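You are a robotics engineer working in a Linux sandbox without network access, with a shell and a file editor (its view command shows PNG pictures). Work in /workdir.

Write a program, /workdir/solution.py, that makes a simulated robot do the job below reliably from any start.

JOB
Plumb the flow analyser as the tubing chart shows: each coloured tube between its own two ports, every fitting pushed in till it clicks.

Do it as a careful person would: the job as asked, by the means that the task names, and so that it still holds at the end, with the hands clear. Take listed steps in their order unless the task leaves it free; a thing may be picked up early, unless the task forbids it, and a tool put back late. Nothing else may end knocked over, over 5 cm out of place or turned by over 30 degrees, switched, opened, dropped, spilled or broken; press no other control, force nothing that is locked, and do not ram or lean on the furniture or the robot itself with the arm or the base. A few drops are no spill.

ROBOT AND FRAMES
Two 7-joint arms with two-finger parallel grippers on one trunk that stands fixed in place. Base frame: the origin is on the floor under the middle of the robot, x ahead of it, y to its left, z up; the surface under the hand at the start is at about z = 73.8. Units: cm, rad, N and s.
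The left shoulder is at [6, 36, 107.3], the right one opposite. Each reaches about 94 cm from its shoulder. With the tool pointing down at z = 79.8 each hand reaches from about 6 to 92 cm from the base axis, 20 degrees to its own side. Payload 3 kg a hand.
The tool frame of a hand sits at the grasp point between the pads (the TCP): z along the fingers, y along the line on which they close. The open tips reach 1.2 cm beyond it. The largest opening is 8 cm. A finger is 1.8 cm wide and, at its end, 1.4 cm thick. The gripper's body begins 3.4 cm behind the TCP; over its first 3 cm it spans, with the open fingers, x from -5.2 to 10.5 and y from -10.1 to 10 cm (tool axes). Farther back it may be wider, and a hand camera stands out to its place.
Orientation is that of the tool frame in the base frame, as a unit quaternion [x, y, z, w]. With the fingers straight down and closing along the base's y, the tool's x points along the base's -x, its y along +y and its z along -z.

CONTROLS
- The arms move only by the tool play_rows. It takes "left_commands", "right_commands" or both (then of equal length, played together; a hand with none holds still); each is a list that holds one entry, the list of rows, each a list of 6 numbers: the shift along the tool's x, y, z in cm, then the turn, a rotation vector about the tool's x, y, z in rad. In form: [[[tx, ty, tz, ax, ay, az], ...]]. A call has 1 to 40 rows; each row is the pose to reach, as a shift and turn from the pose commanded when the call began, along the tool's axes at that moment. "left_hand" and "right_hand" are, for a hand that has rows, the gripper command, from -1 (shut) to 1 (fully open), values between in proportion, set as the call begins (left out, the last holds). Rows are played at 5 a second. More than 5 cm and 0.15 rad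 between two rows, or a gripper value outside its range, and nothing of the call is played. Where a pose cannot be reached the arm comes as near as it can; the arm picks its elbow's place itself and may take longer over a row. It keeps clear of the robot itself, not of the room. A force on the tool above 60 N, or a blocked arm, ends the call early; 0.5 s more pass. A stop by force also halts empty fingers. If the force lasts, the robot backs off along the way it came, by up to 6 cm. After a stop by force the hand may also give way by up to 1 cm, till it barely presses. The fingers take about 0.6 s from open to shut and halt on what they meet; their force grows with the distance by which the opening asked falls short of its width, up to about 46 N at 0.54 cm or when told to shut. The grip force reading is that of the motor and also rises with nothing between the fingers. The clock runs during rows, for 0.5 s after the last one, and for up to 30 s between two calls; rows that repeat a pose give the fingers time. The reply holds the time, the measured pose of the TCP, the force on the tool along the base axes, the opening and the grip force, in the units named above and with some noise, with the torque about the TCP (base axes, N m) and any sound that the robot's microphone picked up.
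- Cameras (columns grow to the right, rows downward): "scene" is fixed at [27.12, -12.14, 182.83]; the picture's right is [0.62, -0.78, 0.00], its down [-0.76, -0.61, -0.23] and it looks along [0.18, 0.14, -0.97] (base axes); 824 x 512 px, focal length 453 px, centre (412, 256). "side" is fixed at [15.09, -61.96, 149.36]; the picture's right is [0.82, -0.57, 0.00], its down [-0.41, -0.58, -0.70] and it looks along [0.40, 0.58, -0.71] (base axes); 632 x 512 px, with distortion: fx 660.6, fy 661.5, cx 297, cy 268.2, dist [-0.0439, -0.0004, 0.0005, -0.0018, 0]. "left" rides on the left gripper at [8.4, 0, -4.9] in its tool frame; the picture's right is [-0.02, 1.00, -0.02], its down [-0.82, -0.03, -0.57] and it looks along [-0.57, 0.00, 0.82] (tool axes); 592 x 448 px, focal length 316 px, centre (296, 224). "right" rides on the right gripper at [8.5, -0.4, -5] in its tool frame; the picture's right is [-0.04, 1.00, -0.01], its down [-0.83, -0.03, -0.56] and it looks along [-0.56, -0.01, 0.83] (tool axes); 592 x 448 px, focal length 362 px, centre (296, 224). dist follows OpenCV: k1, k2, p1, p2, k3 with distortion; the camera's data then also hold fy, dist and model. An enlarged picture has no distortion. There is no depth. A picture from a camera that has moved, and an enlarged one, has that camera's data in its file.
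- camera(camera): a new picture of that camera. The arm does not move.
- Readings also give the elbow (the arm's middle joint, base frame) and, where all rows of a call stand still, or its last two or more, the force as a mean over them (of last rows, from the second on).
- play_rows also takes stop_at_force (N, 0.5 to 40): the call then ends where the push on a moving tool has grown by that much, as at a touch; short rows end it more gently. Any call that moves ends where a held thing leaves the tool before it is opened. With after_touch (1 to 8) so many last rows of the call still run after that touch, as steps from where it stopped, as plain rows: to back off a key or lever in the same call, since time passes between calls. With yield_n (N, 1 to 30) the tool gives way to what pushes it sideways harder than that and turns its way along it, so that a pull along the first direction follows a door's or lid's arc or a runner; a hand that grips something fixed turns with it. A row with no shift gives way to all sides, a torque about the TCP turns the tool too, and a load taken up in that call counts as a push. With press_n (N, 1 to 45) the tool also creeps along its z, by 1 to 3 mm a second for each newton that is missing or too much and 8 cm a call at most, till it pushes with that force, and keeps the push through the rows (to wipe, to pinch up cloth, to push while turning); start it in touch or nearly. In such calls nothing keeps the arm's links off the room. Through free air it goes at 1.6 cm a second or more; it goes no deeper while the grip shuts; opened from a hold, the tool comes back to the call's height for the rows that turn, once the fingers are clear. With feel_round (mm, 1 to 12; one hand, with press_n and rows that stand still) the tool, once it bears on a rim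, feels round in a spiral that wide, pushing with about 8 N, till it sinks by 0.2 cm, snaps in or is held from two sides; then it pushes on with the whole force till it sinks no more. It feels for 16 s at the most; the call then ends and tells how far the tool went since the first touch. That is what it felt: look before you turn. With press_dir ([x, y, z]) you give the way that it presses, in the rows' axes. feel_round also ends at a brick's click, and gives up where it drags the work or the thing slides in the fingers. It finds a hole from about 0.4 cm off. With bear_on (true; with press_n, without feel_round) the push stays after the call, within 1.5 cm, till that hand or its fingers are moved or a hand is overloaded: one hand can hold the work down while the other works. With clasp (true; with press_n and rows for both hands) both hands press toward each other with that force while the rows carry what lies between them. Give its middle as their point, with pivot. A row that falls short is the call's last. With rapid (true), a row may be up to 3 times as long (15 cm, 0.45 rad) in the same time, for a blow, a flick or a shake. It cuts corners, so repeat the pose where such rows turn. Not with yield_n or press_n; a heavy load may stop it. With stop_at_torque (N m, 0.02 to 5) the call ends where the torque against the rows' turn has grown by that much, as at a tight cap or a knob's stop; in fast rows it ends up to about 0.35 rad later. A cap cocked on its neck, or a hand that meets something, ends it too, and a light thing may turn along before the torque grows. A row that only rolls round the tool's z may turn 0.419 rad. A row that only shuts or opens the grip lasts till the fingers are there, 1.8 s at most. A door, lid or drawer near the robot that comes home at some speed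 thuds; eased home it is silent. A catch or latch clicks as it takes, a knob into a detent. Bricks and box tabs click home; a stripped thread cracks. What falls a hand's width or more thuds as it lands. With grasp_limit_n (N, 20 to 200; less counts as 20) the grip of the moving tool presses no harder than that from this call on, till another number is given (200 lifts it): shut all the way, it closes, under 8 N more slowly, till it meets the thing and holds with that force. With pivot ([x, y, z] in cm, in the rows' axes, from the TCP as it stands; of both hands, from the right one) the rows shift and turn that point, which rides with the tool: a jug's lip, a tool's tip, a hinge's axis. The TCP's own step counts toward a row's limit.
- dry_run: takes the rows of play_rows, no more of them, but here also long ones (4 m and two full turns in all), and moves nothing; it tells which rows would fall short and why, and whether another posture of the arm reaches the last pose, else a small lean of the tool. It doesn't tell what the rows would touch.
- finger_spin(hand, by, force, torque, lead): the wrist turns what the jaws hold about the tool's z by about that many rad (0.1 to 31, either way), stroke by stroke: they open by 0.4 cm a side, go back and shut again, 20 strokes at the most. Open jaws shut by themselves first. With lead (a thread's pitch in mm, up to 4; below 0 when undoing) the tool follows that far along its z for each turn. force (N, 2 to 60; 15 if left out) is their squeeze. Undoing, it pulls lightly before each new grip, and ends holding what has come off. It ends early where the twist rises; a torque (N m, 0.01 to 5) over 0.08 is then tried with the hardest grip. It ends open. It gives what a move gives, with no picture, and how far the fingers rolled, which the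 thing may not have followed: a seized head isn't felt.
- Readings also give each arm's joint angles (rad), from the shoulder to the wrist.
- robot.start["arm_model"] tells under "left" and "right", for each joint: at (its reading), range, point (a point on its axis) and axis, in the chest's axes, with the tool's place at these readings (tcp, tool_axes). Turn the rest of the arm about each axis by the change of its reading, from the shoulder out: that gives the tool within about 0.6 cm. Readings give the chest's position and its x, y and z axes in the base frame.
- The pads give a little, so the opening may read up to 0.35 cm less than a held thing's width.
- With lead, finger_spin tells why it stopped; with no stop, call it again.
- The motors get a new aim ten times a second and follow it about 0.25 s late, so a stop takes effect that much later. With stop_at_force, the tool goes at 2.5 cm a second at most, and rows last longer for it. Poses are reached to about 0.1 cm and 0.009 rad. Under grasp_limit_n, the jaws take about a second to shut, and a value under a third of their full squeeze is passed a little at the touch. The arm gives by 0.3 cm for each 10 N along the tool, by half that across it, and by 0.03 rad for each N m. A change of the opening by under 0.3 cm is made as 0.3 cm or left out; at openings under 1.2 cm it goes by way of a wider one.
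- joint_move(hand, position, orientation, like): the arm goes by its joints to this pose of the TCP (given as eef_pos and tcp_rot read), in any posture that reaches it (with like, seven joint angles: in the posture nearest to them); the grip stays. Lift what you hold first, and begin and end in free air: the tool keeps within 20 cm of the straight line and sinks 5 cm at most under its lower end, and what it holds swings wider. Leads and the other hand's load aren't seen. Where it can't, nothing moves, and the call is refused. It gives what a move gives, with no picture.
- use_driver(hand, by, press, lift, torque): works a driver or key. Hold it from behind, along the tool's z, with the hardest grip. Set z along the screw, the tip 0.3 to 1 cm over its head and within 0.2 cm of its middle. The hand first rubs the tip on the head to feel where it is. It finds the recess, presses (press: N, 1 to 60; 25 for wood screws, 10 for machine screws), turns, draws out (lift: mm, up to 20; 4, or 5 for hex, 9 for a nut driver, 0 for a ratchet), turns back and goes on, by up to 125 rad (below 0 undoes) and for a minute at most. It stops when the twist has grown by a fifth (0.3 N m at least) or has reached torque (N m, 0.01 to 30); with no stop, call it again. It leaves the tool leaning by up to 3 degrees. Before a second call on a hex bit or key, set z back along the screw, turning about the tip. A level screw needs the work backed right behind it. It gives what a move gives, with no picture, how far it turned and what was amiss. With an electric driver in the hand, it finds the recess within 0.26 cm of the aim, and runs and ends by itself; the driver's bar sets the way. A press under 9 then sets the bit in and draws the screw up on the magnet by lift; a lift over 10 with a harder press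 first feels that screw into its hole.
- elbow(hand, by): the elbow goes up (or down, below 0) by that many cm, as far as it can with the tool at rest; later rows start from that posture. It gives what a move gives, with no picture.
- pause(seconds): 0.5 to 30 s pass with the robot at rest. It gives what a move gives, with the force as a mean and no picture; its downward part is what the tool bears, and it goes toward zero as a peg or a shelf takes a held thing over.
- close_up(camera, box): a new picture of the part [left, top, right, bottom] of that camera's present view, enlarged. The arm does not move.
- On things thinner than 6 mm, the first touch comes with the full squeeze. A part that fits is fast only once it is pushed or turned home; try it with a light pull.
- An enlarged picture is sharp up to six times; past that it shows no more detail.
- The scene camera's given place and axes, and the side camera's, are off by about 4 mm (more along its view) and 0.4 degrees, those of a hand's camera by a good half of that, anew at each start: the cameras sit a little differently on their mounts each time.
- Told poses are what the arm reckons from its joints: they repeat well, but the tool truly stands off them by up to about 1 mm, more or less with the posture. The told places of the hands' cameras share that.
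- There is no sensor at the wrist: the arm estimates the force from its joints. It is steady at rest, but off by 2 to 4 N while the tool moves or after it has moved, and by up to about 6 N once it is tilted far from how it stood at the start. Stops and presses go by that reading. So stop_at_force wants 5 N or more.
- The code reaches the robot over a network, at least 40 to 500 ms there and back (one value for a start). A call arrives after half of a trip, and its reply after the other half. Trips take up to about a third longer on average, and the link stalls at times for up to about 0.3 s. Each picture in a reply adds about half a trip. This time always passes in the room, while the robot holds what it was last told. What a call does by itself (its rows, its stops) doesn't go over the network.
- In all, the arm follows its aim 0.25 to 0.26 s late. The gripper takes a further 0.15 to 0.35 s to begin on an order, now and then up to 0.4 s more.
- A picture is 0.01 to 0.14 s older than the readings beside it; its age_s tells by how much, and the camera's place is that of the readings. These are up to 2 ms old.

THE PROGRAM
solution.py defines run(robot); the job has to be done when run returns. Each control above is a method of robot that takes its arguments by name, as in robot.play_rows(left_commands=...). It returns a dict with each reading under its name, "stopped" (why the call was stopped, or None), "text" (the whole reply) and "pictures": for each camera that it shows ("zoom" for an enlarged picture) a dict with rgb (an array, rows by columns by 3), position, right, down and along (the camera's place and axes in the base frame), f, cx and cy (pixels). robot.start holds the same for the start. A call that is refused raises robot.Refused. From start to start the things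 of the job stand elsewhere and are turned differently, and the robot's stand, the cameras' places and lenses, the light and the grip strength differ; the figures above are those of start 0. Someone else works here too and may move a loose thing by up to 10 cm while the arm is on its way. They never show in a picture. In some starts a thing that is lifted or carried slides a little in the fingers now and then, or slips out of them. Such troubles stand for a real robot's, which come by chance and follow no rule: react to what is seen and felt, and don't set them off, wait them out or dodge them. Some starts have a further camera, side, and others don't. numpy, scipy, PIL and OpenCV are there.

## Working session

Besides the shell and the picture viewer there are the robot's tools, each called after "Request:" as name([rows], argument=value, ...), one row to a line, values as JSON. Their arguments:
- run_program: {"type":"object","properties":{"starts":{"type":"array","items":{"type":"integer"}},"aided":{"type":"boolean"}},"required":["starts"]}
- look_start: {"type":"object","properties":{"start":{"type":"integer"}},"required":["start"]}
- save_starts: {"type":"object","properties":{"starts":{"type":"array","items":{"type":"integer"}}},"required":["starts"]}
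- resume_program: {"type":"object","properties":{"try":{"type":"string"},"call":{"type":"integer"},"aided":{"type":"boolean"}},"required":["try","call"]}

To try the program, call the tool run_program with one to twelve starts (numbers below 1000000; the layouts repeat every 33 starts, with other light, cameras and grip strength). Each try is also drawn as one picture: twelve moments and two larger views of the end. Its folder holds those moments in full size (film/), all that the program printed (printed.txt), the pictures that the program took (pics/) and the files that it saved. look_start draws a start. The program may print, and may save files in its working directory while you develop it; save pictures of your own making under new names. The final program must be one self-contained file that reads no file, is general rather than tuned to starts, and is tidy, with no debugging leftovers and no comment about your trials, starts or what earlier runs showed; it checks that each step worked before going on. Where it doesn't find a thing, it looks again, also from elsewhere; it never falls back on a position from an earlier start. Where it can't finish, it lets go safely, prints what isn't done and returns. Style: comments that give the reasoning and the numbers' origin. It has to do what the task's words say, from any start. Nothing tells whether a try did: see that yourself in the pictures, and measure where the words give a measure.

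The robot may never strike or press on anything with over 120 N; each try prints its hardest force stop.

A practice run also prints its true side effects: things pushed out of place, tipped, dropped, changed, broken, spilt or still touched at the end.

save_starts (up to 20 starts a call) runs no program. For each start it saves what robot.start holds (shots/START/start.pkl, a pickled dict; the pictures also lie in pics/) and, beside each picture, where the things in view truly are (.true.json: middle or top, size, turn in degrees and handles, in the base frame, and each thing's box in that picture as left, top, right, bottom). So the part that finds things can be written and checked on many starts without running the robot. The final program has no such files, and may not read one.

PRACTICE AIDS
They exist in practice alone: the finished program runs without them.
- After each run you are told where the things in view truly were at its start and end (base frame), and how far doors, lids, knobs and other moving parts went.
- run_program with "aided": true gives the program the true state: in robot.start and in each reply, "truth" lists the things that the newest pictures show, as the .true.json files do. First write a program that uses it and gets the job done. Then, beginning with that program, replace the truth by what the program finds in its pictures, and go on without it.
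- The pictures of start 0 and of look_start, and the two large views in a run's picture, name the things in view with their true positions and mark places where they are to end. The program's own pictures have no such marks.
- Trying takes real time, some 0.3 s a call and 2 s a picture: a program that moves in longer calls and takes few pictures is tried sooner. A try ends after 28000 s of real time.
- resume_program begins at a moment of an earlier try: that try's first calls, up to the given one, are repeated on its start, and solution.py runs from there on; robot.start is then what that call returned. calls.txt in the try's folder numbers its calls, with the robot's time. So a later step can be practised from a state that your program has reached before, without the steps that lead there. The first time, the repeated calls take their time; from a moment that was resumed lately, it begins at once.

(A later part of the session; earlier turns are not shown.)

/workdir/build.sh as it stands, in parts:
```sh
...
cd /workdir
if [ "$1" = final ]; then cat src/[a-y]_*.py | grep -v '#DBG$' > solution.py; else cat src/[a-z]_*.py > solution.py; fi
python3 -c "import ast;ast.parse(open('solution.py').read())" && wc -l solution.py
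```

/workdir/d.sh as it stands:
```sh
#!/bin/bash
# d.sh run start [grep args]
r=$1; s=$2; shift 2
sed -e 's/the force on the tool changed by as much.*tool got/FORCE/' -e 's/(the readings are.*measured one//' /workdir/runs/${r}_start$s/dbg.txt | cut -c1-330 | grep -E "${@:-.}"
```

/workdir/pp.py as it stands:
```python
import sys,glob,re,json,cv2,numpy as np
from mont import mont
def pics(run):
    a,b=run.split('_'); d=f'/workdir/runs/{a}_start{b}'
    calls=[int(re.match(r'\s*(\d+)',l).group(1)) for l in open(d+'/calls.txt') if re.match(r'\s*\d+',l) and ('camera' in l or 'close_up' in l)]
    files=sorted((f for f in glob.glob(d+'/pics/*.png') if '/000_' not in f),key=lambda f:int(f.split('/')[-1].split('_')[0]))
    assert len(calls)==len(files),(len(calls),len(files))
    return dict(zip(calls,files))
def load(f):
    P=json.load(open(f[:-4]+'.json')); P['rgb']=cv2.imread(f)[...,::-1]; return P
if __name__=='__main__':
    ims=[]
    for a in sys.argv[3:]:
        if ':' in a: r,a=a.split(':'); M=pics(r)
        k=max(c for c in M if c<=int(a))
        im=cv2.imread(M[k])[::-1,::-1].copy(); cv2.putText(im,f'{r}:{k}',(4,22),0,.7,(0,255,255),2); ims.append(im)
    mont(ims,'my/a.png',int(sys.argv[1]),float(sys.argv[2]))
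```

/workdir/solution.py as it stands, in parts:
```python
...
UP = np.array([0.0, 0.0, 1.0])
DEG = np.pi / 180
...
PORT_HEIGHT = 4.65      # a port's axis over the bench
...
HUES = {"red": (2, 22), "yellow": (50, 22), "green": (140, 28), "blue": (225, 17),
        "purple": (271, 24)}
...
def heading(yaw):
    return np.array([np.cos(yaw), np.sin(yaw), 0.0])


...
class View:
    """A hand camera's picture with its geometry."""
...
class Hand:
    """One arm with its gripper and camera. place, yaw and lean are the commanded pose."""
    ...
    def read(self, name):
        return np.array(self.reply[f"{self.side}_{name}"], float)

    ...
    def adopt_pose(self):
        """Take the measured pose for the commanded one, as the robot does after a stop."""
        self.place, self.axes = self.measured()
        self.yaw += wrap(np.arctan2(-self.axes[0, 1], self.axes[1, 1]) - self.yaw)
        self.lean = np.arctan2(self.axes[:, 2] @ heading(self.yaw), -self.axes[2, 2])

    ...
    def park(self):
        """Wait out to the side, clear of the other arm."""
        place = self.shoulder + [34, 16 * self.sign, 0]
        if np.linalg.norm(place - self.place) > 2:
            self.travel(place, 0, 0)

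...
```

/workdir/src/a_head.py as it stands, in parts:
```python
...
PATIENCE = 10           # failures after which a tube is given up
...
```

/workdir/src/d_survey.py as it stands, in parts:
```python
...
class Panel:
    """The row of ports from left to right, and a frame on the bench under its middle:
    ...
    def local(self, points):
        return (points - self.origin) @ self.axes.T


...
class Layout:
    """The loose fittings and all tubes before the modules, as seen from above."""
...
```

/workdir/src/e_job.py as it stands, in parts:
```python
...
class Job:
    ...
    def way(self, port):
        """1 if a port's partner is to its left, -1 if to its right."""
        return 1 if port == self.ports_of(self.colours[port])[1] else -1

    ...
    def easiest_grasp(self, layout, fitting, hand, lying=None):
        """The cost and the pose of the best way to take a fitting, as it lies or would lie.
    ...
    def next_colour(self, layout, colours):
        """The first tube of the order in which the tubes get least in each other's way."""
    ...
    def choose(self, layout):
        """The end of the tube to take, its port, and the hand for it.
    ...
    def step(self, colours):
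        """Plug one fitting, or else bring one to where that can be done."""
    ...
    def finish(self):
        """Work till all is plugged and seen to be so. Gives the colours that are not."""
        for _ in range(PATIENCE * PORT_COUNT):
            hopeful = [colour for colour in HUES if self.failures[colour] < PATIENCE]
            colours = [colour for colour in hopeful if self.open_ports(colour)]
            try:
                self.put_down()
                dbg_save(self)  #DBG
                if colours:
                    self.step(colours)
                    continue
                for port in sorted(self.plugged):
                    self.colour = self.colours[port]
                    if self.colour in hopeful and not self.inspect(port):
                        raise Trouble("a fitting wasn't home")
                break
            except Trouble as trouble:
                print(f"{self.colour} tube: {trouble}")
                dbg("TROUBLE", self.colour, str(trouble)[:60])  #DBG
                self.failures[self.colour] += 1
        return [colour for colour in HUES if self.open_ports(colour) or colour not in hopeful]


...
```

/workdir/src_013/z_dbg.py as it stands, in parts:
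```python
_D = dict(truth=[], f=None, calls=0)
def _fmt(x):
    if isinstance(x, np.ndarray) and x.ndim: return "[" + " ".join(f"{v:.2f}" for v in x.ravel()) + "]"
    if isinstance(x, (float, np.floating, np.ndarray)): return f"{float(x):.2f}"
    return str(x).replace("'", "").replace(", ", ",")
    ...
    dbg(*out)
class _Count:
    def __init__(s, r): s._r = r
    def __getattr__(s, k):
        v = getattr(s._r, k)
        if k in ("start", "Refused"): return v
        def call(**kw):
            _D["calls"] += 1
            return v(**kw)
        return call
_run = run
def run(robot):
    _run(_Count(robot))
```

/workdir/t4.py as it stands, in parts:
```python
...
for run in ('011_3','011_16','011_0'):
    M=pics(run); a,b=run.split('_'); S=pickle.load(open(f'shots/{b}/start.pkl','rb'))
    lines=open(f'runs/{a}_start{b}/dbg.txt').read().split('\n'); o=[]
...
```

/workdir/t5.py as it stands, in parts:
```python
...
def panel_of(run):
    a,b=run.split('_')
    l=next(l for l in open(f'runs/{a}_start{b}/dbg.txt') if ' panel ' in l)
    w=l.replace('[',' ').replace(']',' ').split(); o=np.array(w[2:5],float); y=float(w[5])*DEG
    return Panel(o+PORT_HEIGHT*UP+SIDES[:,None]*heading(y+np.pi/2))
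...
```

```bash
cd /workdir && python3 - <<'E'
def sub(path, old, new, count=1):
    s=open(path).read(); assert s.count(old)>=1, (path, old[:60]); open(path,'w').write(s.replace(old,new,count))
sub('src/e_job.py',"""                if colours:
                    self.step(colours)
""","""                if colours:
                    # A tube that keeps failing waits till the others are out of its way.
                    easy = [colour for colour in colours if self.failures[colour] < PATIENCE / 2]
                    self.step(easy or colours)
""")
sub('src/z_dbg.py',"class _Count:",'''def dbg_save(job):
    import pickle
    st = dict(_D["start"]); st["pictures"] = {k: {**st["pictures"][k], "rgb": np.shape(st["pictures"][k]["rgb"])} for k in ("left", "right")}; st.pop("truth", None)
    _D.setdefault("states", {})[_D["calls"]] = pickle.dumps(dict(start=st, ports=job.panel.ports, colours=job.colours, plugged=job.plugged, failed_at=job.failed_at, failures=job.failures, fixes=[h.fix for h in job.hands], yaws=[h.yaw for h in job.hands], hand=job.hands.index(job.hand)))
    pickle.dump(_D["states"], open("states.pkl", "wb"))
def _resume(robot):
    import pickle, base64
    S = pickle.loads(base64.b64decode(_STATE)); now = robot._r.start
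    for P in S["start"]["pictures"].values(): P["rgb"] = np.zeros(P["rgb"], np.uint8)
    robot.start = _D["start"] = S["start"]
    hands = [Hand(robot, "left"), Hand(robot, "right")]
    for h, fix, yaw in zip(hands, S["fixes"], S["yaws"]): h.fix, h.yaw, h.reply = fix, yaw, now; h.adopt_pose()
    globals().update(survey=lambda hands: Panel(S["ports"]), read_chart=lambda hands, panel: S["colours"])
    job = Job(hands); job.plugged, job.failed_at, job.failures, job.hand = S["plugged"], S["failed_at"], S["failures"], hands[S["hand"]]
    if "_script" in globals(): return _script(job)
    print("undone", job.finish())
    for h in hands: h.park()
class _Count:''')
sub('src/z_dbg.py',"    _run(_Count(robot))","    _D[\"start\"] = robot.start\n    (_resume if \"_STATE\" in globals() else _run)(_Count(robot))")
E
cat > rs.py <<'E'
# rs.py RUN START [CALL] [script.py] : append saved job state to solution.py (after ./build.sh) for resume_program
import sys,pickle,base64
S=pickle.load(open(f'/workdir/runs/{sys.argv[1]}_start{sys.argv[2]}/states.pkl','rb'))
if len(sys.argv)<4: print(list(S)); sys.exit()
k=max(c for c in S if c<=int(sys.argv[3])); print('resume at call',k)
open('/workdir/solution.py','a').write(f"\n_STATE={base64.b64encode(S[k]).decode()!r}\n_D['calls']={k}\n"+(open(sys.argv[4]).read() if len(sys.argv)>4 else ''))
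E
./build.sh && python3 -m pyflakes solution.py 2>/dev/null | head; cat > t6.py <<'E'
import pickle,time,sys
exec(open('solution.py').read())
from pp import pics,load
SIDES=np.array([30.5,25.5,20.5,10.8,6.1,1.5,-3.7,-13.8,-19.2,-30.5])
def dbg(*a): print(' '.join(_fmt(x) for x in a))
def dbg_save(j): pass
for run,calls in (('013_12',(33,37)),('013_15',(35,39))):
    a,b=run.split('_')
    l=next(l for l in open(f'runs/{a}_start{b}/dbg.txt') if ' panel ' in l)
    w=l.replace('[',' ').replace(']',' ').split(); o=np.array(w[2:5],float); y=float(w[5])*DEG
    P=Panel(o+PORT_HEIGHT*UP+SIDES[:,None]*heading(y+np.pi/2))
    class R: start=pickle.load(open(f'shots/{b}/start.pkl','rb'))
    hands=[Hand(R,'left'),Hand(R,'right')]
    survey=lambda h:P; read_chart=lambda h,p:'red blue yellow blue red yellow green green purple purple'.split()
    J=Job(hands); L=Layout(P); M=pics(run)
    for k in sorted(x for x in M if x<=calls[1])[-2:]: L.add(View(load(M[k]),np.zeros(6)))
    t=time.time(); J.colour=J.next_colour(L,list(HUES)); f,port,h=J.choose(L); print(J.colour,port,h.side,time.time()-t)
    for f in L.fittings:
        c,pose=min((J.easiest_grasp(L,f,h) for h in hands),key=lambda o:o[0])
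        print(' ',f.colour,P.local(f.middle).round(1),round((f.yaw-P.yaw)/DEG),round(c,1),round((pose[1]-f.yaw)/DEG),round(pose[2]/DEG))
E
python3 t6.py
```

```text
1348 solution.py
panel [67.72 -14.21 74.94] -5.33 [red,blue,yellow,blue,red,yellow,green,green,purple,purple]
order [r,y,b,p,g] 17.34
options [2.31 10.01 3.19 2.85]
red 0 left 0.03722739219665527
  red [ 5.6 16.6  0.7] 13 0.0 0 20
  red [3.4 8.5 0.7] 12 0.5 0 24
  yellow [12.3 28.   0.7] -7 0.0 0 20
  yellow [11.3 36.4  0.7] -8 0.0 0 20
  purple [  4.  -12.2   0.7] 4 0.0 0 20
  purple [ 4.3 -3.8  0.7] 3 0.0 0 20
  green [ 21.2 -32.5   0.7] -36 0.0 0 20
  green [ 16.1 -25.7   0.7] -35 1.0 0 20
  blue [  9.1 -25.    0.7] -5 0.0 0 20
  blue [  8.4 -16.6   0.7] -4 0.0 0 20
panel [80.32 -6.46 74.53] 2.84 [red,blue,yellow,blue,red,yellow,green,green,purple,purple]
order [p,y,r,b,g] 22.97
options [10.61 2.65 10.96 2.64]
purple 9 right 0.02635335922241211
  red [14.6 18.5  0.7] 25 0.0 0 20
  red [11.  10.9  0.7] 26 0.0 0 20
  yellow [10.9 25.   0.7] -23 0.0 0 20
  yellow [ 7.5 32.8  0.7] -24 0.0 0 20
  purple [9.9 6.1 0.7] 20 0.0 0 20
  purple [ 7.  -1.9  0.7] 21 0.0 0 20
  green [  4.  -41.8   0.7] 1 0.0 0 20
  green [  4.  -33.6   0.7] -1 0.0 0 20
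  blue [ 6.7 -9.8  0.7] 11 0.0 0 20
  blue [  5.2 -17.9   0.7] 10 0.0 0 20
```

Request:
run_program(starts=[35,37,38,39,40,41,42,43,44,45,46,48], aided=true)

```text
start 35: the program ran to its end; ended at 882 s after 520 calls; force stops 0; side effects: none; picture: runs/017_start35/film.png
truly, at the start (base frame, cm): red analyser tube middle [47.4, 2.5, 73.6]; red tube fitting middle [57.7, 7.2, 74.1], turned -88.0 degrees; red tube fitting middle [58.0, -1.2, 74.1], turned -88.0 degrees; blue analyser tube middle [46.3, -16.8, 73.6]; blue tube fitting middle [54.2, -8.8, 74.1], turned -66.0 degrees; blue tube fitting middle [57.6, -16.4, 74.1], turned -66.0 degrees; yellow analyser tube middle [47.8, 23.5, 73.6]; yellow tube fitting middle [54.2, 32.8, 74.1], turned -56.0 degrees; yellow tube fitting middle [58.8, 25.8, 74.1], turned -56.0 degrees; green analyser tube middle [53.0, -43.7, 73.6]; green tube fitting middle [60.3, -35.2, 74.1], turned -63.0 degrees; green tube fitting middle [64.2, -42.6, 74.1], turned -63.0 degrees; purple analyser tube middle [54.6, -1.5, 73.8]; purple tube fitting middle [65.1, 2.4, 74.1], turned -92.0 degrees; purple tube fitting middle [64.9, -6.0, 74.1], turned -92.0 degrees
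truly, at the end (base frame, cm): red analyser tube middle [59.9, 17.6, 75.6]; red tube fitting middle [67.7, 29.8, 78.0], turned -88.0 degrees; red tube fitting middle [68.2, 5.4, 78.0], turned -89.0 degrees; blue analyser tube middle [58.2, 17.3, 75.6]; blue tube fitting middle [67.8, 24.8, 78.0], turned -89.0 degrees; blue tube fitting middle [68.1, 10.1, 78.0], turned -89.0 degrees; yellow analyser tube middle [58.9, 10.2, 75.6]; yellow tube fitting middle [67.9, 19.7, 78.0], turned -89.0 degrees; yellow tube fitting middle [68.3, 0.8, 78.0], turned -90.0 degrees; green analyser tube middle [58.5, -9.9, 75.7]; green tube fitting middle [68.3, -4.5, 78.1], turned -89.0 degrees; green tube fitting middle [68.6, -14.5, 78.0], turned -89.0 degrees; purple analyser tube middle [58.8, -26.1, 75.7]; purple tube fitting middle [68.6, -19.9, 78.0], turned -89.0 degrees; purple tube fitting middle [68.8, -31.2, 78.0], turned -89.0 degrees
All ten fittings are home.

start 37: the program ran to its end; ended at 877 s after 456 calls; force stops 0; side effects: none; picture: runs/017_start37/film.png
truly, at the start (base frame, cm): red analyser tube middle [54.7, 13.4, 74.7]; red tube fitting middle [64.5, 18.9, 75.0], turned -84.0 degrees; red tube fitting middle [65.3, 10.5, 75.0], turned -84.0 degrees; blue analyser tube middle [48.9, -14.2, 74.6]; blue tube fitting middle [58.1, -7.7, 75.0], turned -76.0 degrees; blue tube fitting middle [60.0, -15.9, 75.0], turned -76.0 degrees; yellow analyser tube middle [40.0, 31.7, 74.6]; yellow tube fitting middle [51.1, 33.2, 75.0], turned -105.0 degrees; yellow tube fitting middle [49.0, 25.0, 75.0], turned -105.0 degrees; green analyser tube middle [47.2, -34.1, 74.6]; green tube fitting middle [57.4, -29.4, 75.0], turned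 -87.0 degrees; green tube fitting middle [57.8, -37.7, 75.0], turned -87.0 degrees; purple analyser tube middle [45.0, 9.6, 74.6]; purple tube fitting middle [56.2, 10.0, 75.0], turned -110.0 degrees; purple tube fitting middle [53.4, 2.1, 75.0], turned -110.0 degrees; tubing chart middle [93.6, 7.6, 90.1], turned -100.0 degrees
truly, at the end (base frame, cm): red analyser tube middle [61.2, 20.0, 76.4]; red tube fitting middle [69.5, 31.9, 78.9], turned -91.0 degrees; red tube fitting middle [68.7, 7.5, 78.9], turned -92.0 degrees; blue analyser tube middle [59.4, 20.0, 76.5]; blue tube fitting middle [69.3, 26.9, 78.9], turned -92.0 degrees; blue tube fitting middle [68.8, 12.1, 78.9], turned -92.0 degrees; yellow analyser tube middle [59.5, 12.9, 76.9]; yellow tube fitting middle [69.2, 21.9, 78.9], turned -92.0 degrees; yellow tube fitting middle [68.5, 2.9, 78.9], turned -92.0 degrees; green analyser tube middle [58.2, -7.1, 76.7]; green tube fitting middle [68.3, -2.2, 78.9], turned -92.0 degrees; green tube fitting middle [68.0, -12.4, 78.9], turned -92.0 degrees; purple analyser tube middle [57.7, -23.2, 76.7]; purple tube fitting middle [67.8, -17.7, 78.9], turned -92.0 degrees; purple tube fitting middle [67.4, -29.1, 78.9], turned -91.0 degrees
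All ten fittings are home.

start 38: the program ran to its end; ended at 947 s after 481 calls; force stops 0; side effects: none; picture: runs/017_start38/film.png
truly, at the start (base frame, cm): red analyser tube middle [45.1, 2.0, 73.6]; red tube fitting middle [51.9, 10.9, 74.0], turned -60.0 degrees; red tube fitting middle [56.2, 3.7, 74.0], turned -60.0 degrees; blue analyser tube middle [39.4, -17.2, 73.6]; blue tube fitting middle [50.2, -13.8, 74.1], turned -94.0 degrees; blue tube fitting middle [49.5, -22.3, 74.0], turned -95.0 degrees; yellow analyser tube middle [37.4, 20.3, 73.6]; yellow tube fitting middle [47.8, 24.6, 74.0], turned -89.0 degrees; yellow tube fitting middle [48.0, 16.2, 74.0], turned -89.0 degrees; green analyser tube middle [44.0, -35.1, 73.6]; green tube fitting middle [55.2, -33.7, 74.0], turned -105.0 degrees; green tube fitting middle [53.1, -41.8, 74.0], turned -105.0 degrees; purple analyser tube middle [49.1, -12.1, 73.6]; purple tube fitting middle [57.9, -5.1, 74.0], turned -73.0 degrees; purple tube fitting middle [60.4, -13.1, 74.0], turned -73.0 degrees
truly, at the end (base frame, cm): red analyser tube middle [57.6, 12.9, 75.6]; red tube fitting middle [64.4, 25.7, 78.0], turned -84.0 degrees; red tube fitting middle [66.8, 1.4, 78.0], turned -84.0 degrees; blue analyser tube middle [55.9, 12.5, 75.6]; blue tube fitting middle [64.9, 20.7, 78.0], turned -84.0 degrees; blue tube fitting middle [66.3, 6.1, 78.0], turned -85.0 degrees; yellow analyser tube middle [57.1, 5.2, 75.6]; yellow tube fitting middle [65.4, 15.6, 78.0], turned -84.0 degrees; yellow tube fitting middle [67.2, -3.3, 78.0], turned -85.0 degrees; green analyser tube middle [58.3, -14.6, 75.7]; green tube fitting middle [67.7, -8.6, 78.1], turned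 -85.0 degrees; green tube fitting middle [68.7, -18.4, 78.1], turned -84.0 degrees; purple analyser tube middle [59.9, -30.2, 75.6]; purple tube fitting middle [69.2, -23.9, 78.0], turned -85.0 degrees; purple tube fitting middle [70.3, -35.1, 78.0], turned -85.0 degrees; amber link tube middle [51.1, 74.8, 76.0], turned -85.0 degrees
yellow tube: the left arm stopped short
All ten fittings are home.

start 39: the program ran to its end; ended at 824 s after 442 calls; force stops 0; side effects: none; picture: runs/017_start39/film.png
truly, at the start (base frame, cm): red analyser tube middle [60.5, 26.6, 73.9]; red tube fitting middle [70.5, 31.8, 74.3], turned -85.0 degrees; red tube fitting middle [71.3, 23.5, 74.3], turned -85.0 degrees; blue analyser tube middle [54.6, -8.1, 73.9]; blue tube fitting middle [63.3, -1.0, 74.3], turned -73.0 degrees; blue tube fitting middle [65.8, -9.1, 74.3], turned -73.0 degrees; yellow analyser tube middle [47.9, 27.9, 73.8]; yellow tube fitting middle [57.9, 33.0, 74.3], turned -85.0 degrees; yellow tube fitting middle [58.6, 24.7, 74.3], turned -84.0 degrees; green analyser tube middle [59.8, -17.8, 73.9]; green tube fitting middle [70.9, -19.3, 74.3], turned -120.0 degrees; green tube fitting middle [66.8, -26.6, 74.3], turned -120.0 degrees; purple analyser tube middle [55.9, 10.9, 73.9]; purple tube fitting middle [67.0, 12.1, 74.3], turned -106.0 degrees; purple tube fitting middle [64.7, 4.0, 74.3], turned -106.0 degrees
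truly, at the end (base frame, cm): red analyser tube middle [68.5, 27.1, 75.7]; red tube fitting middle [76.0, 39.5, 78.1], turned -86.0 degrees; red tube fitting middle [77.1, 15.2, 78.1], turned -87.0 degrees; blue analyser tube middle [66.9, 26.8, 75.8]; blue tube fitting middle [76.2, 34.6, 78.1], turned -87.0 degrees; blue tube fitting middle [76.9, 19.7, 78.1], turned -87.0 degrees; yellow analyser tube middle [67.7, 19.8, 75.7]; yellow tube fitting middle [76.4, 29.7, 78.1], turned -87.0 degrees; yellow tube fitting middle [77.4, 10.7, 78.1], turned -88.0 degrees; green analyser tube middle [67.9, -0.1, 75.8]; green tube fitting middle [77.6, 5.5, 78.1], turned -87.0 degrees; green tube fitting middle [78.1, -4.7, 78.1], turned -87.0 degrees; purple analyser tube middle [68.7, -16.0, 75.8]; purple tube fitting middle [78.3, -10.0, 78.1], turned -87.0 degrees; purple tube fitting middle [78.9, -21.3, 78.1], turned -87.0 degrees
All ten fittings are home.

start 40: the program ran to its end; ended at 977 s after 552 calls; force stops 0; side effects: none; picture: runs/017_start40/film.png
truly, at the start (base frame, cm): red analyser tube middle [48.6, 17.5, 73.6]; red tube fitting middle [59.1, 19.4, 74.0], turned -108.0 degrees; red tube fitting middle [58.7, 12.0, 74.0], turned -98.0 degrees; blue analyser tube middle [40.8, -11.0, 73.6]; blue tube fitting middle [52.1, -9.4, 74.0], turned -104.0 degrees; blue tube fitting middle [49.9, -17.6, 74.0], turned -101.0 degrees; yellow analyser tube middle [54.5, 26.3, 73.7]; yellow tube fitting middle [63.2, 33.7, 74.0], turned -71.0 degrees; yellow tube fitting middle [65.7, 25.6, 74.0], turned -71.0 degrees; green analyser tube middle [49.5, -18.7, 73.5]; green tube fitting middle [60.8, -18.2, 74.0], turned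 -109.0 degrees; green tube fitting middle [58.0, -26.1, 74.0], turned -109.0 degrees; purple analyser tube middle [44.8, 5.0, 73.5]; purple tube fitting middle [56.1, 4.4, 74.0], turned -115.0 degrees; purple tube fitting middle [52.5, -3.2, 74.0], turned -115.0 degrees; tubing chart middle [88.2, -8.0, 89.0], turned -94.0 degrees
truly, at the end (base frame, cm): red analyser tube middle [61.2, 19.9, 75.5]; red tube fitting middle [70.6, 30.9, 78.0], turned -95.0 degrees; red tube fitting middle [67.8, 6.6, 78.0], turned -97.0 degrees; blue analyser tube middle [59.5, 19.8, 75.5]; blue tube fitting middle [70.0, 25.8, 78.0], turned -96.0 degrees; blue tube fitting middle [68.4, 11.4, 78.0], turned -97.0 degrees; yellow analyser tube middle [59.2, 12.4, 75.5]; yellow tube fitting middle [69.4, 20.7, 78.0], turned -97.0 degrees; yellow tube fitting middle [67.3, 1.9, 78.0], turned -97.0 degrees; green analyser tube middle [56.1, -7.4, 75.6]; green tube fitting middle [66.6, -3.5, 78.1], turned -96.0 degrees; green tube fitting middle [65.5, -13.1, 78.0], turned -96.0 degrees; purple analyser tube middle [54.3, -23.1, 75.7]; purple tube fitting middle [64.9, -18.7, 78.1], turned -96.0 degrees; purple tube fitting middle [63.6, -29.8, 78.0], turned -96.0 degrees
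All ten fittings are home.

start 41: the program ran to its end; ended at 927 s after 470 calls; force stops 0; side effects: none; picture: runs/017_start41/film.png
truly, at the start (base frame, cm): red analyser tube middle [47.7, 13.2, 74.5]; red tube fitting middle [58.5, 16.4, 74.9], turned -96.0 degrees; red tube fitting middle [57.7, 8.0, 74.9], turned -96.0 degrees; blue analyser tube middle [57.8, -17.3, 74.5]; blue tube fitting middle [68.5, -13.6, 74.9], turned -93.0 degrees; blue tube fitting middle [68.1, -22.0, 74.9], turned -93.0 degrees; yellow analyser tube middle [59.9, 43.1, 74.5]; yellow tube fitting middle [71.1, 43.8, 74.9], turned -108.0 degrees; yellow tube fitting middle [68.5, 35.8, 74.9], turned -108.0 degrees; green analyser tube middle [59.0, -37.8, 74.5]; green tube fitting middle [67.0, -29.9, 74.9], turned -67.0 degrees; green tube fitting middle [70.3, -37.7, 74.9], turned -67.0 degrees; purple analyser tube middle [56.9, -3.7, 74.5]; purple tube fitting middle [67.5, 0.0, 74.9], turned -93.0 degrees; purple tube fitting middle [67.1, -8.4, 74.9], turned -93.0 degrees
truly, at the end (base frame, cm): red analyser tube middle [63.6, 18.9, 76.4]; red tube fitting middle [71.3, 31.3, 78.9], turned -88.0 degrees; red tube fitting middle [72.1, 6.9, 78.9], turned -88.0 degrees; blue analyser tube middle [62.0, 18.6, 76.4]; blue tube fitting middle [71.5, 26.2, 78.9], turned -88.0 degrees; blue tube fitting middle [71.9, 11.6, 78.9], turned -88.0 degrees; yellow analyser tube middle [62.7, 11.3, 76.5]; yellow tube fitting middle [71.6, 21.1, 78.9], turned -88.0 degrees; yellow tube fitting middle [72.3, 2.2, 78.9], turned -88.0 degrees; green analyser tube middle [62.6, -8.6, 76.5]; green tube fitting middle [72.4, -3.1, 78.9], turned -88.0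 degrees; green tube fitting middle [72.8, -13.0, 78.9], turned -88.0 degrees; purple analyser tube middle [63.2, -24.3, 76.5]; purple tube fitting middle [73.0, -18.5, 78.9], turned -89.0 degrees; purple tube fitting middle [73.3, -29.7, 78.9], turned -88.0 degrees
All ten fittings are home.

start 42: the program ran to its end; ended at 863 s after 486 calls; force stops 0; side effects: none; picture: runs/017_start42/film.png
truly, at the start (base frame, cm): red analyser tube middle [46.4, 10.0, 74.0]; red tube fitting middle [57.6, 10.8, 74.4], turned -108.0 degrees; red tube fitting middle [55.0, 2.8, 74.4], turned -108.0 degrees; blue analyser tube middle [53.1, -16.4, 74.1]; blue tube fitting middle [63.9, -19.5, 74.4], turned -128.0 degrees; blue tube fitting middle [58.7, -26.2, 74.4], turned -128.0 degrees; yellow analyser tube middle [55.3, 17.7, 74.0]; yellow tube fitting middle [66.3, 19.6, 74.4], turned -102.0 degrees; yellow tube fitting middle [64.5, 11.4, 74.4], turned -102.0 degrees; green analyser tube middle [43.2, -41.7, 74.0]; green tube fitting middle [54.3, -43.0, 74.4], turned -119.0 degrees; green tube fitting middle [50.3, -50.4, 74.4], turned -119.0 degrees; purple analyser tube middle [46.5, -10.2, 74.0]; purple tube fitting middle [57.3, -7.1, 74.4], turned -96.0 degrees; purple tube fitting middle [56.4, -15.4, 74.4], turned -96.0 degrees
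truly, at the end (base frame, cm): red analyser tube middle [59.9, 6.3, 75.8]; red tube fitting middle [68.8, 17.8, 78.2], turned -93.0 degrees; red tube fitting middle [67.1, -6.4, 78.2], turned -95.0 degrees; blue analyser tube middle [58.3, 6.1, 75.9]; blue tube fitting middle [68.4, 13.0, 78.2], turned -94.0 degrees; blue tube fitting middle [67.4, -1.9, 78.2], turned -94.0 degrees; yellow analyser tube middle [58.3, -1.1, 75.7]; yellow tube fitting middle [68.1, 8.0, 78.2], turned -94.0 degrees; yellow tube fitting middle [66.8, -11.0, 78.2], turned -95.0 degrees; green analyser tube middle [56.1, -20.8, 75.9]; green tube fitting middle [66.4, -16.1, 78.2], turned -94.0 degrees; green tube fitting middle [65.7, -26.3, 78.2], turned -94.0 degrees; purple analyser tube middle [55.1, -36.4, 75.9]; purple tube fitting middle [65.3, -31.6, 78.2], turned -94.0 degrees; purple tube fitting middle [64.6, -42.9, 78.2], turned -94.0 degrees; amber link tube middle [63.7, 68.7, 76.4], turned -94.0 degrees
All ten fittings are home.

start 43: the program ran to its end; ended at 866 s after 503 calls; force stops 0; side effects: none; picture: runs/017_start43/film.png
truly, at the start (base frame, cm): red analyser tube middle [51.4, 11.8, 74.1]; red tube fitting middle [59.3, 19.8, 74.5], turned -65.0 degrees; red tube fitting middle [62.5, 12.1, 74.4], turned -67.0 degrees; blue analyser tube middle [54.6, -23.7, 74.0]; blue tube fitting middle [63.4, -18.1, 74.4], turned -71.0 degrees; blue tube fitting middle [66.1, -26.0, 74.4], turned -71.0 degrees; yellow analyser tube middle [56.2, 22.2, 74.0]; yellow tube fitting middle [64.3, 29.7, 74.4], turned -70.0 degrees; yellow tube fitting middle [67.5, 22.0, 74.4], turned -67.0 degrees; green analyser tube middle [40.7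, -35.5, 74.0]; green tube fitting middle [48.9, -27.9, 74.4], turned -69.0 degrees; green tube fitting middle [51.9, -35.8, 74.4], turned -69.0 degrees; purple analyser tube middle [51.7, -8.2, 74.0]; purple tube fitting middle [61.0, -2.2, 74.4], turned -79.0 degrees; purple tube fitting middle [62.6, -10.4, 74.4], turned -79.0 degrees
truly, at the end (base frame, cm): red analyser tube middle [66.0, 16.3, 75.8]; red tube fitting middle [75.1, 27.6, 78.2], turned -95.0 degrees; red tube fitting middle [72.9, 3.5, 78.2], turned -97.0 degrees; blue analyser tube middle [64.7, 17.4, 76.0]; blue tube fitting middle [74.7, 22.8, 78.2], turned -95.0 degrees; blue tube fitting middle [73.3, 7.9, 78.2], turned -95.0 degrees; yellow analyser tube middle [64.3, 9.4, 75.8]; yellow tube fitting middle [74.2, 18.0, 78.2], turned -95.0 degrees; yellow tube fitting middle [72.4, -1.0, 78.2], turned -95.0 degrees; green analyser tube middle [61.6, -10.5, 75.9]; green tube fitting middle [72.0, -6.0, 78.2], turned -96.0 degrees; green tube fitting middle [71.0, -16.4, 78.2], turned -95.0 degrees; purple analyser tube middle [60.1, -26.5, 76.0]; purple tube fitting middle [70.5, -21.6, 78.2], turned -94.0 degrees; purple tube fitting middle [69.4, -32.9, 78.2], turned -95.0 degrees
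All ten fittings are home.

start 44: the program ran to its end; ended at 1089 s after 653 calls; force stops 0; side effects: none; picture: runs/017_start44/film.png
truly, at the start (base frame, cm): red analyser tube middle [56.2, 3.9, 73.8]; red tube fitting middle [66.8, 7.5, 74.1], turned -93.0 degrees; red tube fitting middle [66.3, -0.9, 74.1], turned -93.0 degrees; blue analyser tube middle [48.9, -19.7, 73.7]; blue tube fitting middle [55.3, -10.6, 74.1], turned -57.0 degrees; blue tube fitting middle [59.8, -17.7, 74.1], turned -57.0 degrees; yellow analyser tube middle [50.2, 34.7, 73.7]; yellow tube fitting middle [61.3, 36.2, 74.1], turned -104.0 degrees; yellow tube fitting middle [59.2, 28.1, 74.1], turned -104.0 degrees; green analyser tube middle [54.8, -30.1, 73.7]; green tube fitting middle [65.9, -30.3, 74.1], turned -113.0 degrees; green tube fitting middle [62.6, -38.0, 74.1], turned -113.0 degrees; purple analyser tube middle [54.5, -0.9, 73.7]; purple tube fitting middle [65.0, 2.8, 74.1], turned -92.0 degrees; purple tube fitting middle [64.7, -5.6, 74.1], turned -93.0 degrees; tubing chart middle [97.1, 7.5, 90.2], turned -93.0 degrees
truly, at the end (base frame, cm): red analyser tube middle [66.2, 18.3, 75.6]; red tube fitting middle [74.5, 30.2, 77.9], turned -91.0 degrees; red tube fitting middle [74.0, 5.9, 77.9], turned -92.0 degrees; blue analyser tube middle [64.6, 18.1, 75.5]; blue tube fitting middle [74.4, 25.4, 77.9], turned -91.0 degrees; blue tube fitting middle [74.1, 10.3, 77.9], turned -92.0 degrees; yellow analyser tube middle [64.9, 11.3, 75.9]; yellow tube fitting middle [74.3, 20.6, 77.9], turned -91.0 degrees; yellow tube fitting middle [74.0, 1.5, 77.9], turned -91.0 degrees; green analyser tube middle [63.9, -8.4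, 75.6]; green tube fitting middle [73.9, -3.5, 77.9], turned -91.0 degrees; green tube fitting middle [73.7, -14.0, 77.9], turned -91.0 degrees; purple analyser tube middle [63.6, -24.5, 75.7]; purple tube fitting middle [73.6, -19.2, 77.9], turned -91.0 degrees; purple tube fitting middle [73.4, -30.6, 77.9], turned -91.0 degrees
green tube: the fitting isn't seen to sit well in the fingers
All ten fittings are home.

start 45: the program ran to its end; ended at 1079 s after 506 calls; force stops 0; side effects: none; picture: runs/017_start45/film.png
truly, at the start (base frame, cm): red analyser tube middle [54.2, -3.3, 75.0]; red tube fitting middle [63.9, 2.6, 75.5], turned -81.0 degrees; red tube fitting middle [65.2, -5.7, 75.5], turned -81.0 degrees; blue analyser tube middle [47.3, -31.3, 75.3]; blue tube fitting middle [58.0, -29.9, 75.5], turned -100.0 degrees; blue tube fitting middle [56.6, -38.2, 75.5], turned -100.0 degrees; yellow analyser tube middle [49.0, 20.9, 75.0]; yellow tube fitting middle [60.1, 22.8, 75.5], turned -102.0 degrees; yellow tube fitting middle [58.3, 14.6, 75.5], turned -102.0 degrees; green analyser tube middle [38.9, -34.5, 75.0]; green tube fitting middle [49.5, -38.3, 75.5], turned -131.0 degrees; green tube fitting middle [44.0, -44.6, 75.5], turned -131.0 degrees; purple analyser tube middle [52.5, -21.5, 75.0]; purple tube fitting middle [63.2, -17.9, 75.5], turned -93.0 degrees; purple tube fitting middle [62.7, -26.3, 75.5], turned -93.0 degrees
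truly, at the end (base frame, cm): red analyser tube middle [60.1, 5.1, 77.3]; red tube fitting middle [69.4, 16.3, 79.5], turned -95.0 degrees; red tube fitting middle [67.1, -8.0, 79.5], turned -96.0 degrees; blue analyser tube middle [58.6, 5.5, 77.2]; blue tube fitting middle [68.9, 11.2, 79.5], turned -95.0 degrees; blue tube fitting middle [67.6, -3.3, 79.5], turned -95.0 degrees; yellow analyser tube middle [58.3, -2.4, 77.0]; yellow tube fitting middle [68.4, 6.0, 79.5], turned -95.0 degrees; yellow tube fitting middle [66.6, -12.8, 79.5], turned -96.0 degrees; green analyser tube middle [55.7, -22.3, 77.1]; green tube fitting middle [66.2, -18.2, 79.5], turned -95.0 degrees; green tube fitting middle [65.3, -27.8, 79.5], turned -95.0 degrees; purple analyser tube middle [54.3, -38.0, 77.1]; purple tube fitting middle [64.7, -33.4, 79.5], turned -95.0 degrees; purple tube fitting middle [63.7, -44.6, 79.5], turned -95.0 degrees; amber link tube middle [66.0, 67.6, 77.4], turned -101.0 degrees
red tube: the left arm stopped short
All ten fittings are home.

start 46: the program ran to its end; ended at 1021 s after 522 calls; force stops 0; side effects: none; picture: runs/017_start46/film.png
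truly, at the start (base frame, cm): red analyser tube middle [45.5, 15.3, 73.6]; red tube fitting middle [54.2, 22.6, 74.1], turned -72.0 degrees; red tube fitting middle [56.8, 14.6, 74.1], turned -72.0 degrees; blue analyser tube middle [40.8, -6.1, 73.6]; blue tube fitting middle [48.0, 2.6, 74.1], turned -61.0 degrees; blue tube fitting middle [52.0, -4.7, 74.1], turned -61.0 degrees; yellow analyser tube middle [53.0, 43.3, 73.6]; yellow tube fitting middle [63.9, 46.4, 74.1], turned -96.0 degrees; yellow tube fitting middle [63.1, 38.1, 74.1], turned -96.0 degrees; green analyser tube middle [47.8, -20.4, 73.6]; green tube fitting middle [54.8, -11.5, 74.1], turned -60.0 degrees; green tube fitting middle [59.0, -18.8, 74.1], turned -60.0 degrees; purple analyser tube middle [53.8, 0.8, 73.6]; purple tube fitting middle [64.3, 4.2, 74.1], turned -90.0 degrees; purple tube fitting middle [64.4, -4.2, 74.1], turned -90.0 degrees
truly, at the end (base frame, cm): red analyser tube middle [59.0, 23.6, 75.5]; red tube fitting middle [65.9, 36.6, 78.0], turned -84.0 degrees; red tube fitting middle [68.2, 12.2, 78.1], turned -85.0 degrees; blue analyser tube middle [57.4, 23.3, 75.6]; blue tube fitting middle [66.4, 31.4, 78.1], turned -84.0 degrees; blue tube fitting middle [67.8, 17.0, 78.1], turned -84.0 degrees; yellow analyser tube middle [58.6, 16.0, 75.6]; yellow tube fitting middle [66.9, 26.2, 78.1], turned -84.0 degrees; yellow tube fitting middle [68.7, 7.4, 78.1], turned -85.0 degrees; green analyser tube middle [59.7, -3.6, 75.7]; green tube fitting middle [69.2, 2.1, 78.1], turned -85.0 degrees; green tube fitting middle [70.2, -7.6, 78.1], turned -85.0 degrees; purple analyser tube middle [60.9, -19.3, 76.8]; purple tube fitting middle [70.6, -13.2, 78.1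], turned -84.0 degrees; purple tube fitting middle [71.7, -24.3, 78.1], turned -85.0 degrees
yellow tube: the fingers came down on something
green tube: the right arm stopped short
All ten fittings are home.

start 48: the program ran to its end; ended at 1035 s after 501 calls; force stops 0; side effects: none; picture: runs/017_start48/film.png
truly, at the start (base frame, cm): red analyser tube middle [57.5, 2.8, 74.8]; red tube fitting middle [64.8, 11.5, 75.2], turned -62.0 degrees; red tube fitting middle [68.7, 4.1, 75.2], turned -62.0 degrees; blue analyser tube middle [65.1, -22.7, 74.8]; blue tube fitting middle [74.3, -16.2, 75.2], turned -76.0 degrees; blue tube fitting middle [76.3, -24.3, 75.2], turned -76.0 degrees; yellow analyser tube middle [59.8, 25.7, 74.8]; yellow tube fitting middle [71.1, 26.0, 75.2], turned -111.0 degrees; yellow tube fitting middle [68.2, 18.1, 75.2], turned -111.0 degrees; green analyser tube middle [68.1, -45.0, 74.8]; green tube fitting middle [78.4, -40.4, 75.2], turned -88.0 degrees; green tube fitting middle [78.7, -48.8, 75.2], turned -88.0 degrees; purple analyser tube middle [62.0, -8.6, 74.8]; purple tube fitting middle [70.0, -0.7, 75.2], turned -67.0 degrees; purple tube fitting middle [73.3, -8.4, 75.2], turned -67.0 degrees
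truly, at the end (base frame, cm): red analyser tube middle [70.0, 11.3, 77.0]; red tube fitting middle [77.6, 24.0, 79.2], turned -86.0 degrees; red tube fitting middle [78.8, -0.4, 79.2], turned -88.0 degrees; blue analyser tube middle [68.4, 11.2, 76.9]; blue tube fitting middle [77.8, 18.9, 79.2], turned -87.0 degrees; blue tube fitting middle [78.6, 4.3, 79.2], turned -87.0 degrees; yellow analyser tube middle [69.3, 3.9, 76.7]; yellow tube fitting middle [78.1, 13.8, 79.2], turned -86.0 degrees; yellow tube fitting middle [79.1, -5.1, 79.2], turned -88.0 degrees; green analyser tube middle [69.6, -16.0, 76.9]; green tube fitting middle [79.3, -10.4, 79.3], turned -87.0 degrees; green tube fitting middle [79.8, -20.3, 79.2], turned -87.0 degrees; purple analyser tube middle [70.5, -31.9, 76.9]; purple tube fitting middle [80.1, -25.8, 79.2], turned -87.0 degrees; purple tube fitting middle [80.7, -37.0, 79.2], turned -87.0 degrees
All ten fittings are home.
```

```bash
cd /workdir && cp -r src src_017 && for s in 35 37 38 39 40 41 42 43 44 45 46 48; do echo "-- $s"; ./d.sh 017 $s 'TROUBLE|MOVE|blocked|shift|tube|MISSED|ENTERED|push False' | cut -c1-200 | sed -E 's/(ENTERED).{60,}( [^ ]+ [^ ]+ [^ ]+)$/\1 ..\2/'; done
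```

```text
-- 35
#428 push ENTERED .. -0.33:35 | [0
-- 37
#219 push MISSED -0.88:5 -0.87:12 -0.86:17
-- 38
#127 MOVE right None [heard: thud] [54.49 -5.55 117.27] [54.49 -5.45 117.26] [-1.70 0.60 -0.60] 1.56
#207 MOVE left stopped in row 3 (left hand): the held thing left the tool; the commanded pose is now the measured one [] [47.05 24.68 82.48] [47.07 24.66 84.26] [1.60 -1.60 0.20] 0.00
#207 TROUBLE yellow the left arm stopped short
-- 39
-- 40
#84 push ENTERED .. -0.42:35 | [0.4
#277 push ENTERED .. -0.03 0.13] [3
-- 41
-- 42
-- 43
#166 push ENTERED -0.81:3 -0.72:8 -0.68:10 -0.60:16 -0.60:20 -0.45:22 -0.45:28 -0.44:34 -0.44:34 -0.43:34 -0.43:35 -0.44:33 -0.44:32 -0.43:31 -0.43:33 -0.43:34 -0.43:32 -0.42:32 -0.42:33 | [0.42 0.02 
-- 44
#83 push ENTERED -0.69:7 -0.59:8 -0.55:16 -0.48:19 -0.40:22 -0.36:28 -0.35:33 -0.35:33 -0.35:33 -0.35:33 -0.34:34 -0.34:32 -0.34:32 -0.33:30 -0.33:31 -0.33:31 -0.33:34 -0.33:32 -0.33:31 | [0.33 -0.06 
#461 push ENTERED .. | [0.46 -0.04
#487 push ENTERED -0.56:1 -0.53:4 -0.50:9 -0.48:13 -0.41:19 -0.38:23 -0.38:29 -0.25:31 -0.24:37 -0.20:43 -0.15:47 -0.15:45 -0.14:43 -0.10:49 -0.10:46 -0.10:48 -0.10:50 -0.10:49 -0.10:49 | [0.10 -0.25 
#495 TROUBLE green the fitting isnt seen to sit well in the fingers
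#499 MOVE right stopped in row 7 (right hand): FORCE [] [60.78 -13.70 75.72] [60.75 -13.73 74.84] [-0.30 1.00 -2.50] 1.22
#599 push ENTERED .. | [0.34 -0.03
-- 45
#105 push MISSED -0.91:4 -0.90:8 -0.88:14 -0.89:17
#190 MOVE left stopped in row 8 (left hand): the held thing left the tool; the commanded pose is now the measured one [heard: thud] [57.97 -3.22 85.90] [59.60 -4.88 85.96] [1.10 -0.80 -0.70] 0.00
#190 TROUBLE red the left arm stopped short
-- 46
#193 blocked 10.00 0
#212 MOVE left stopped in row 1 (left hand): FORCE [] [62.38 38.13 78.66] [62.33 38.11 76.81] [-2.70 0.40 2.30] 2.62
#212 TROUBLE yellow the fingers came down on something
#224 blocked 10.00 1
#224 shift 1.00 [6.29 41.42 1.25] -5.12 0.00 by [7.00 0.00 0.00] 4.10
#229 tube 0.28 [-0.03 0.01 -0.10]
#408 MOVE right stopped in row 3 (right hand): FORCE [] [58.60 -19.10 90.80] [58.42 -19.15 117.43] [5.20 1.10 -4.50] 1.54
#408 TROUBLE green the right arm stopped short
-- 48
```

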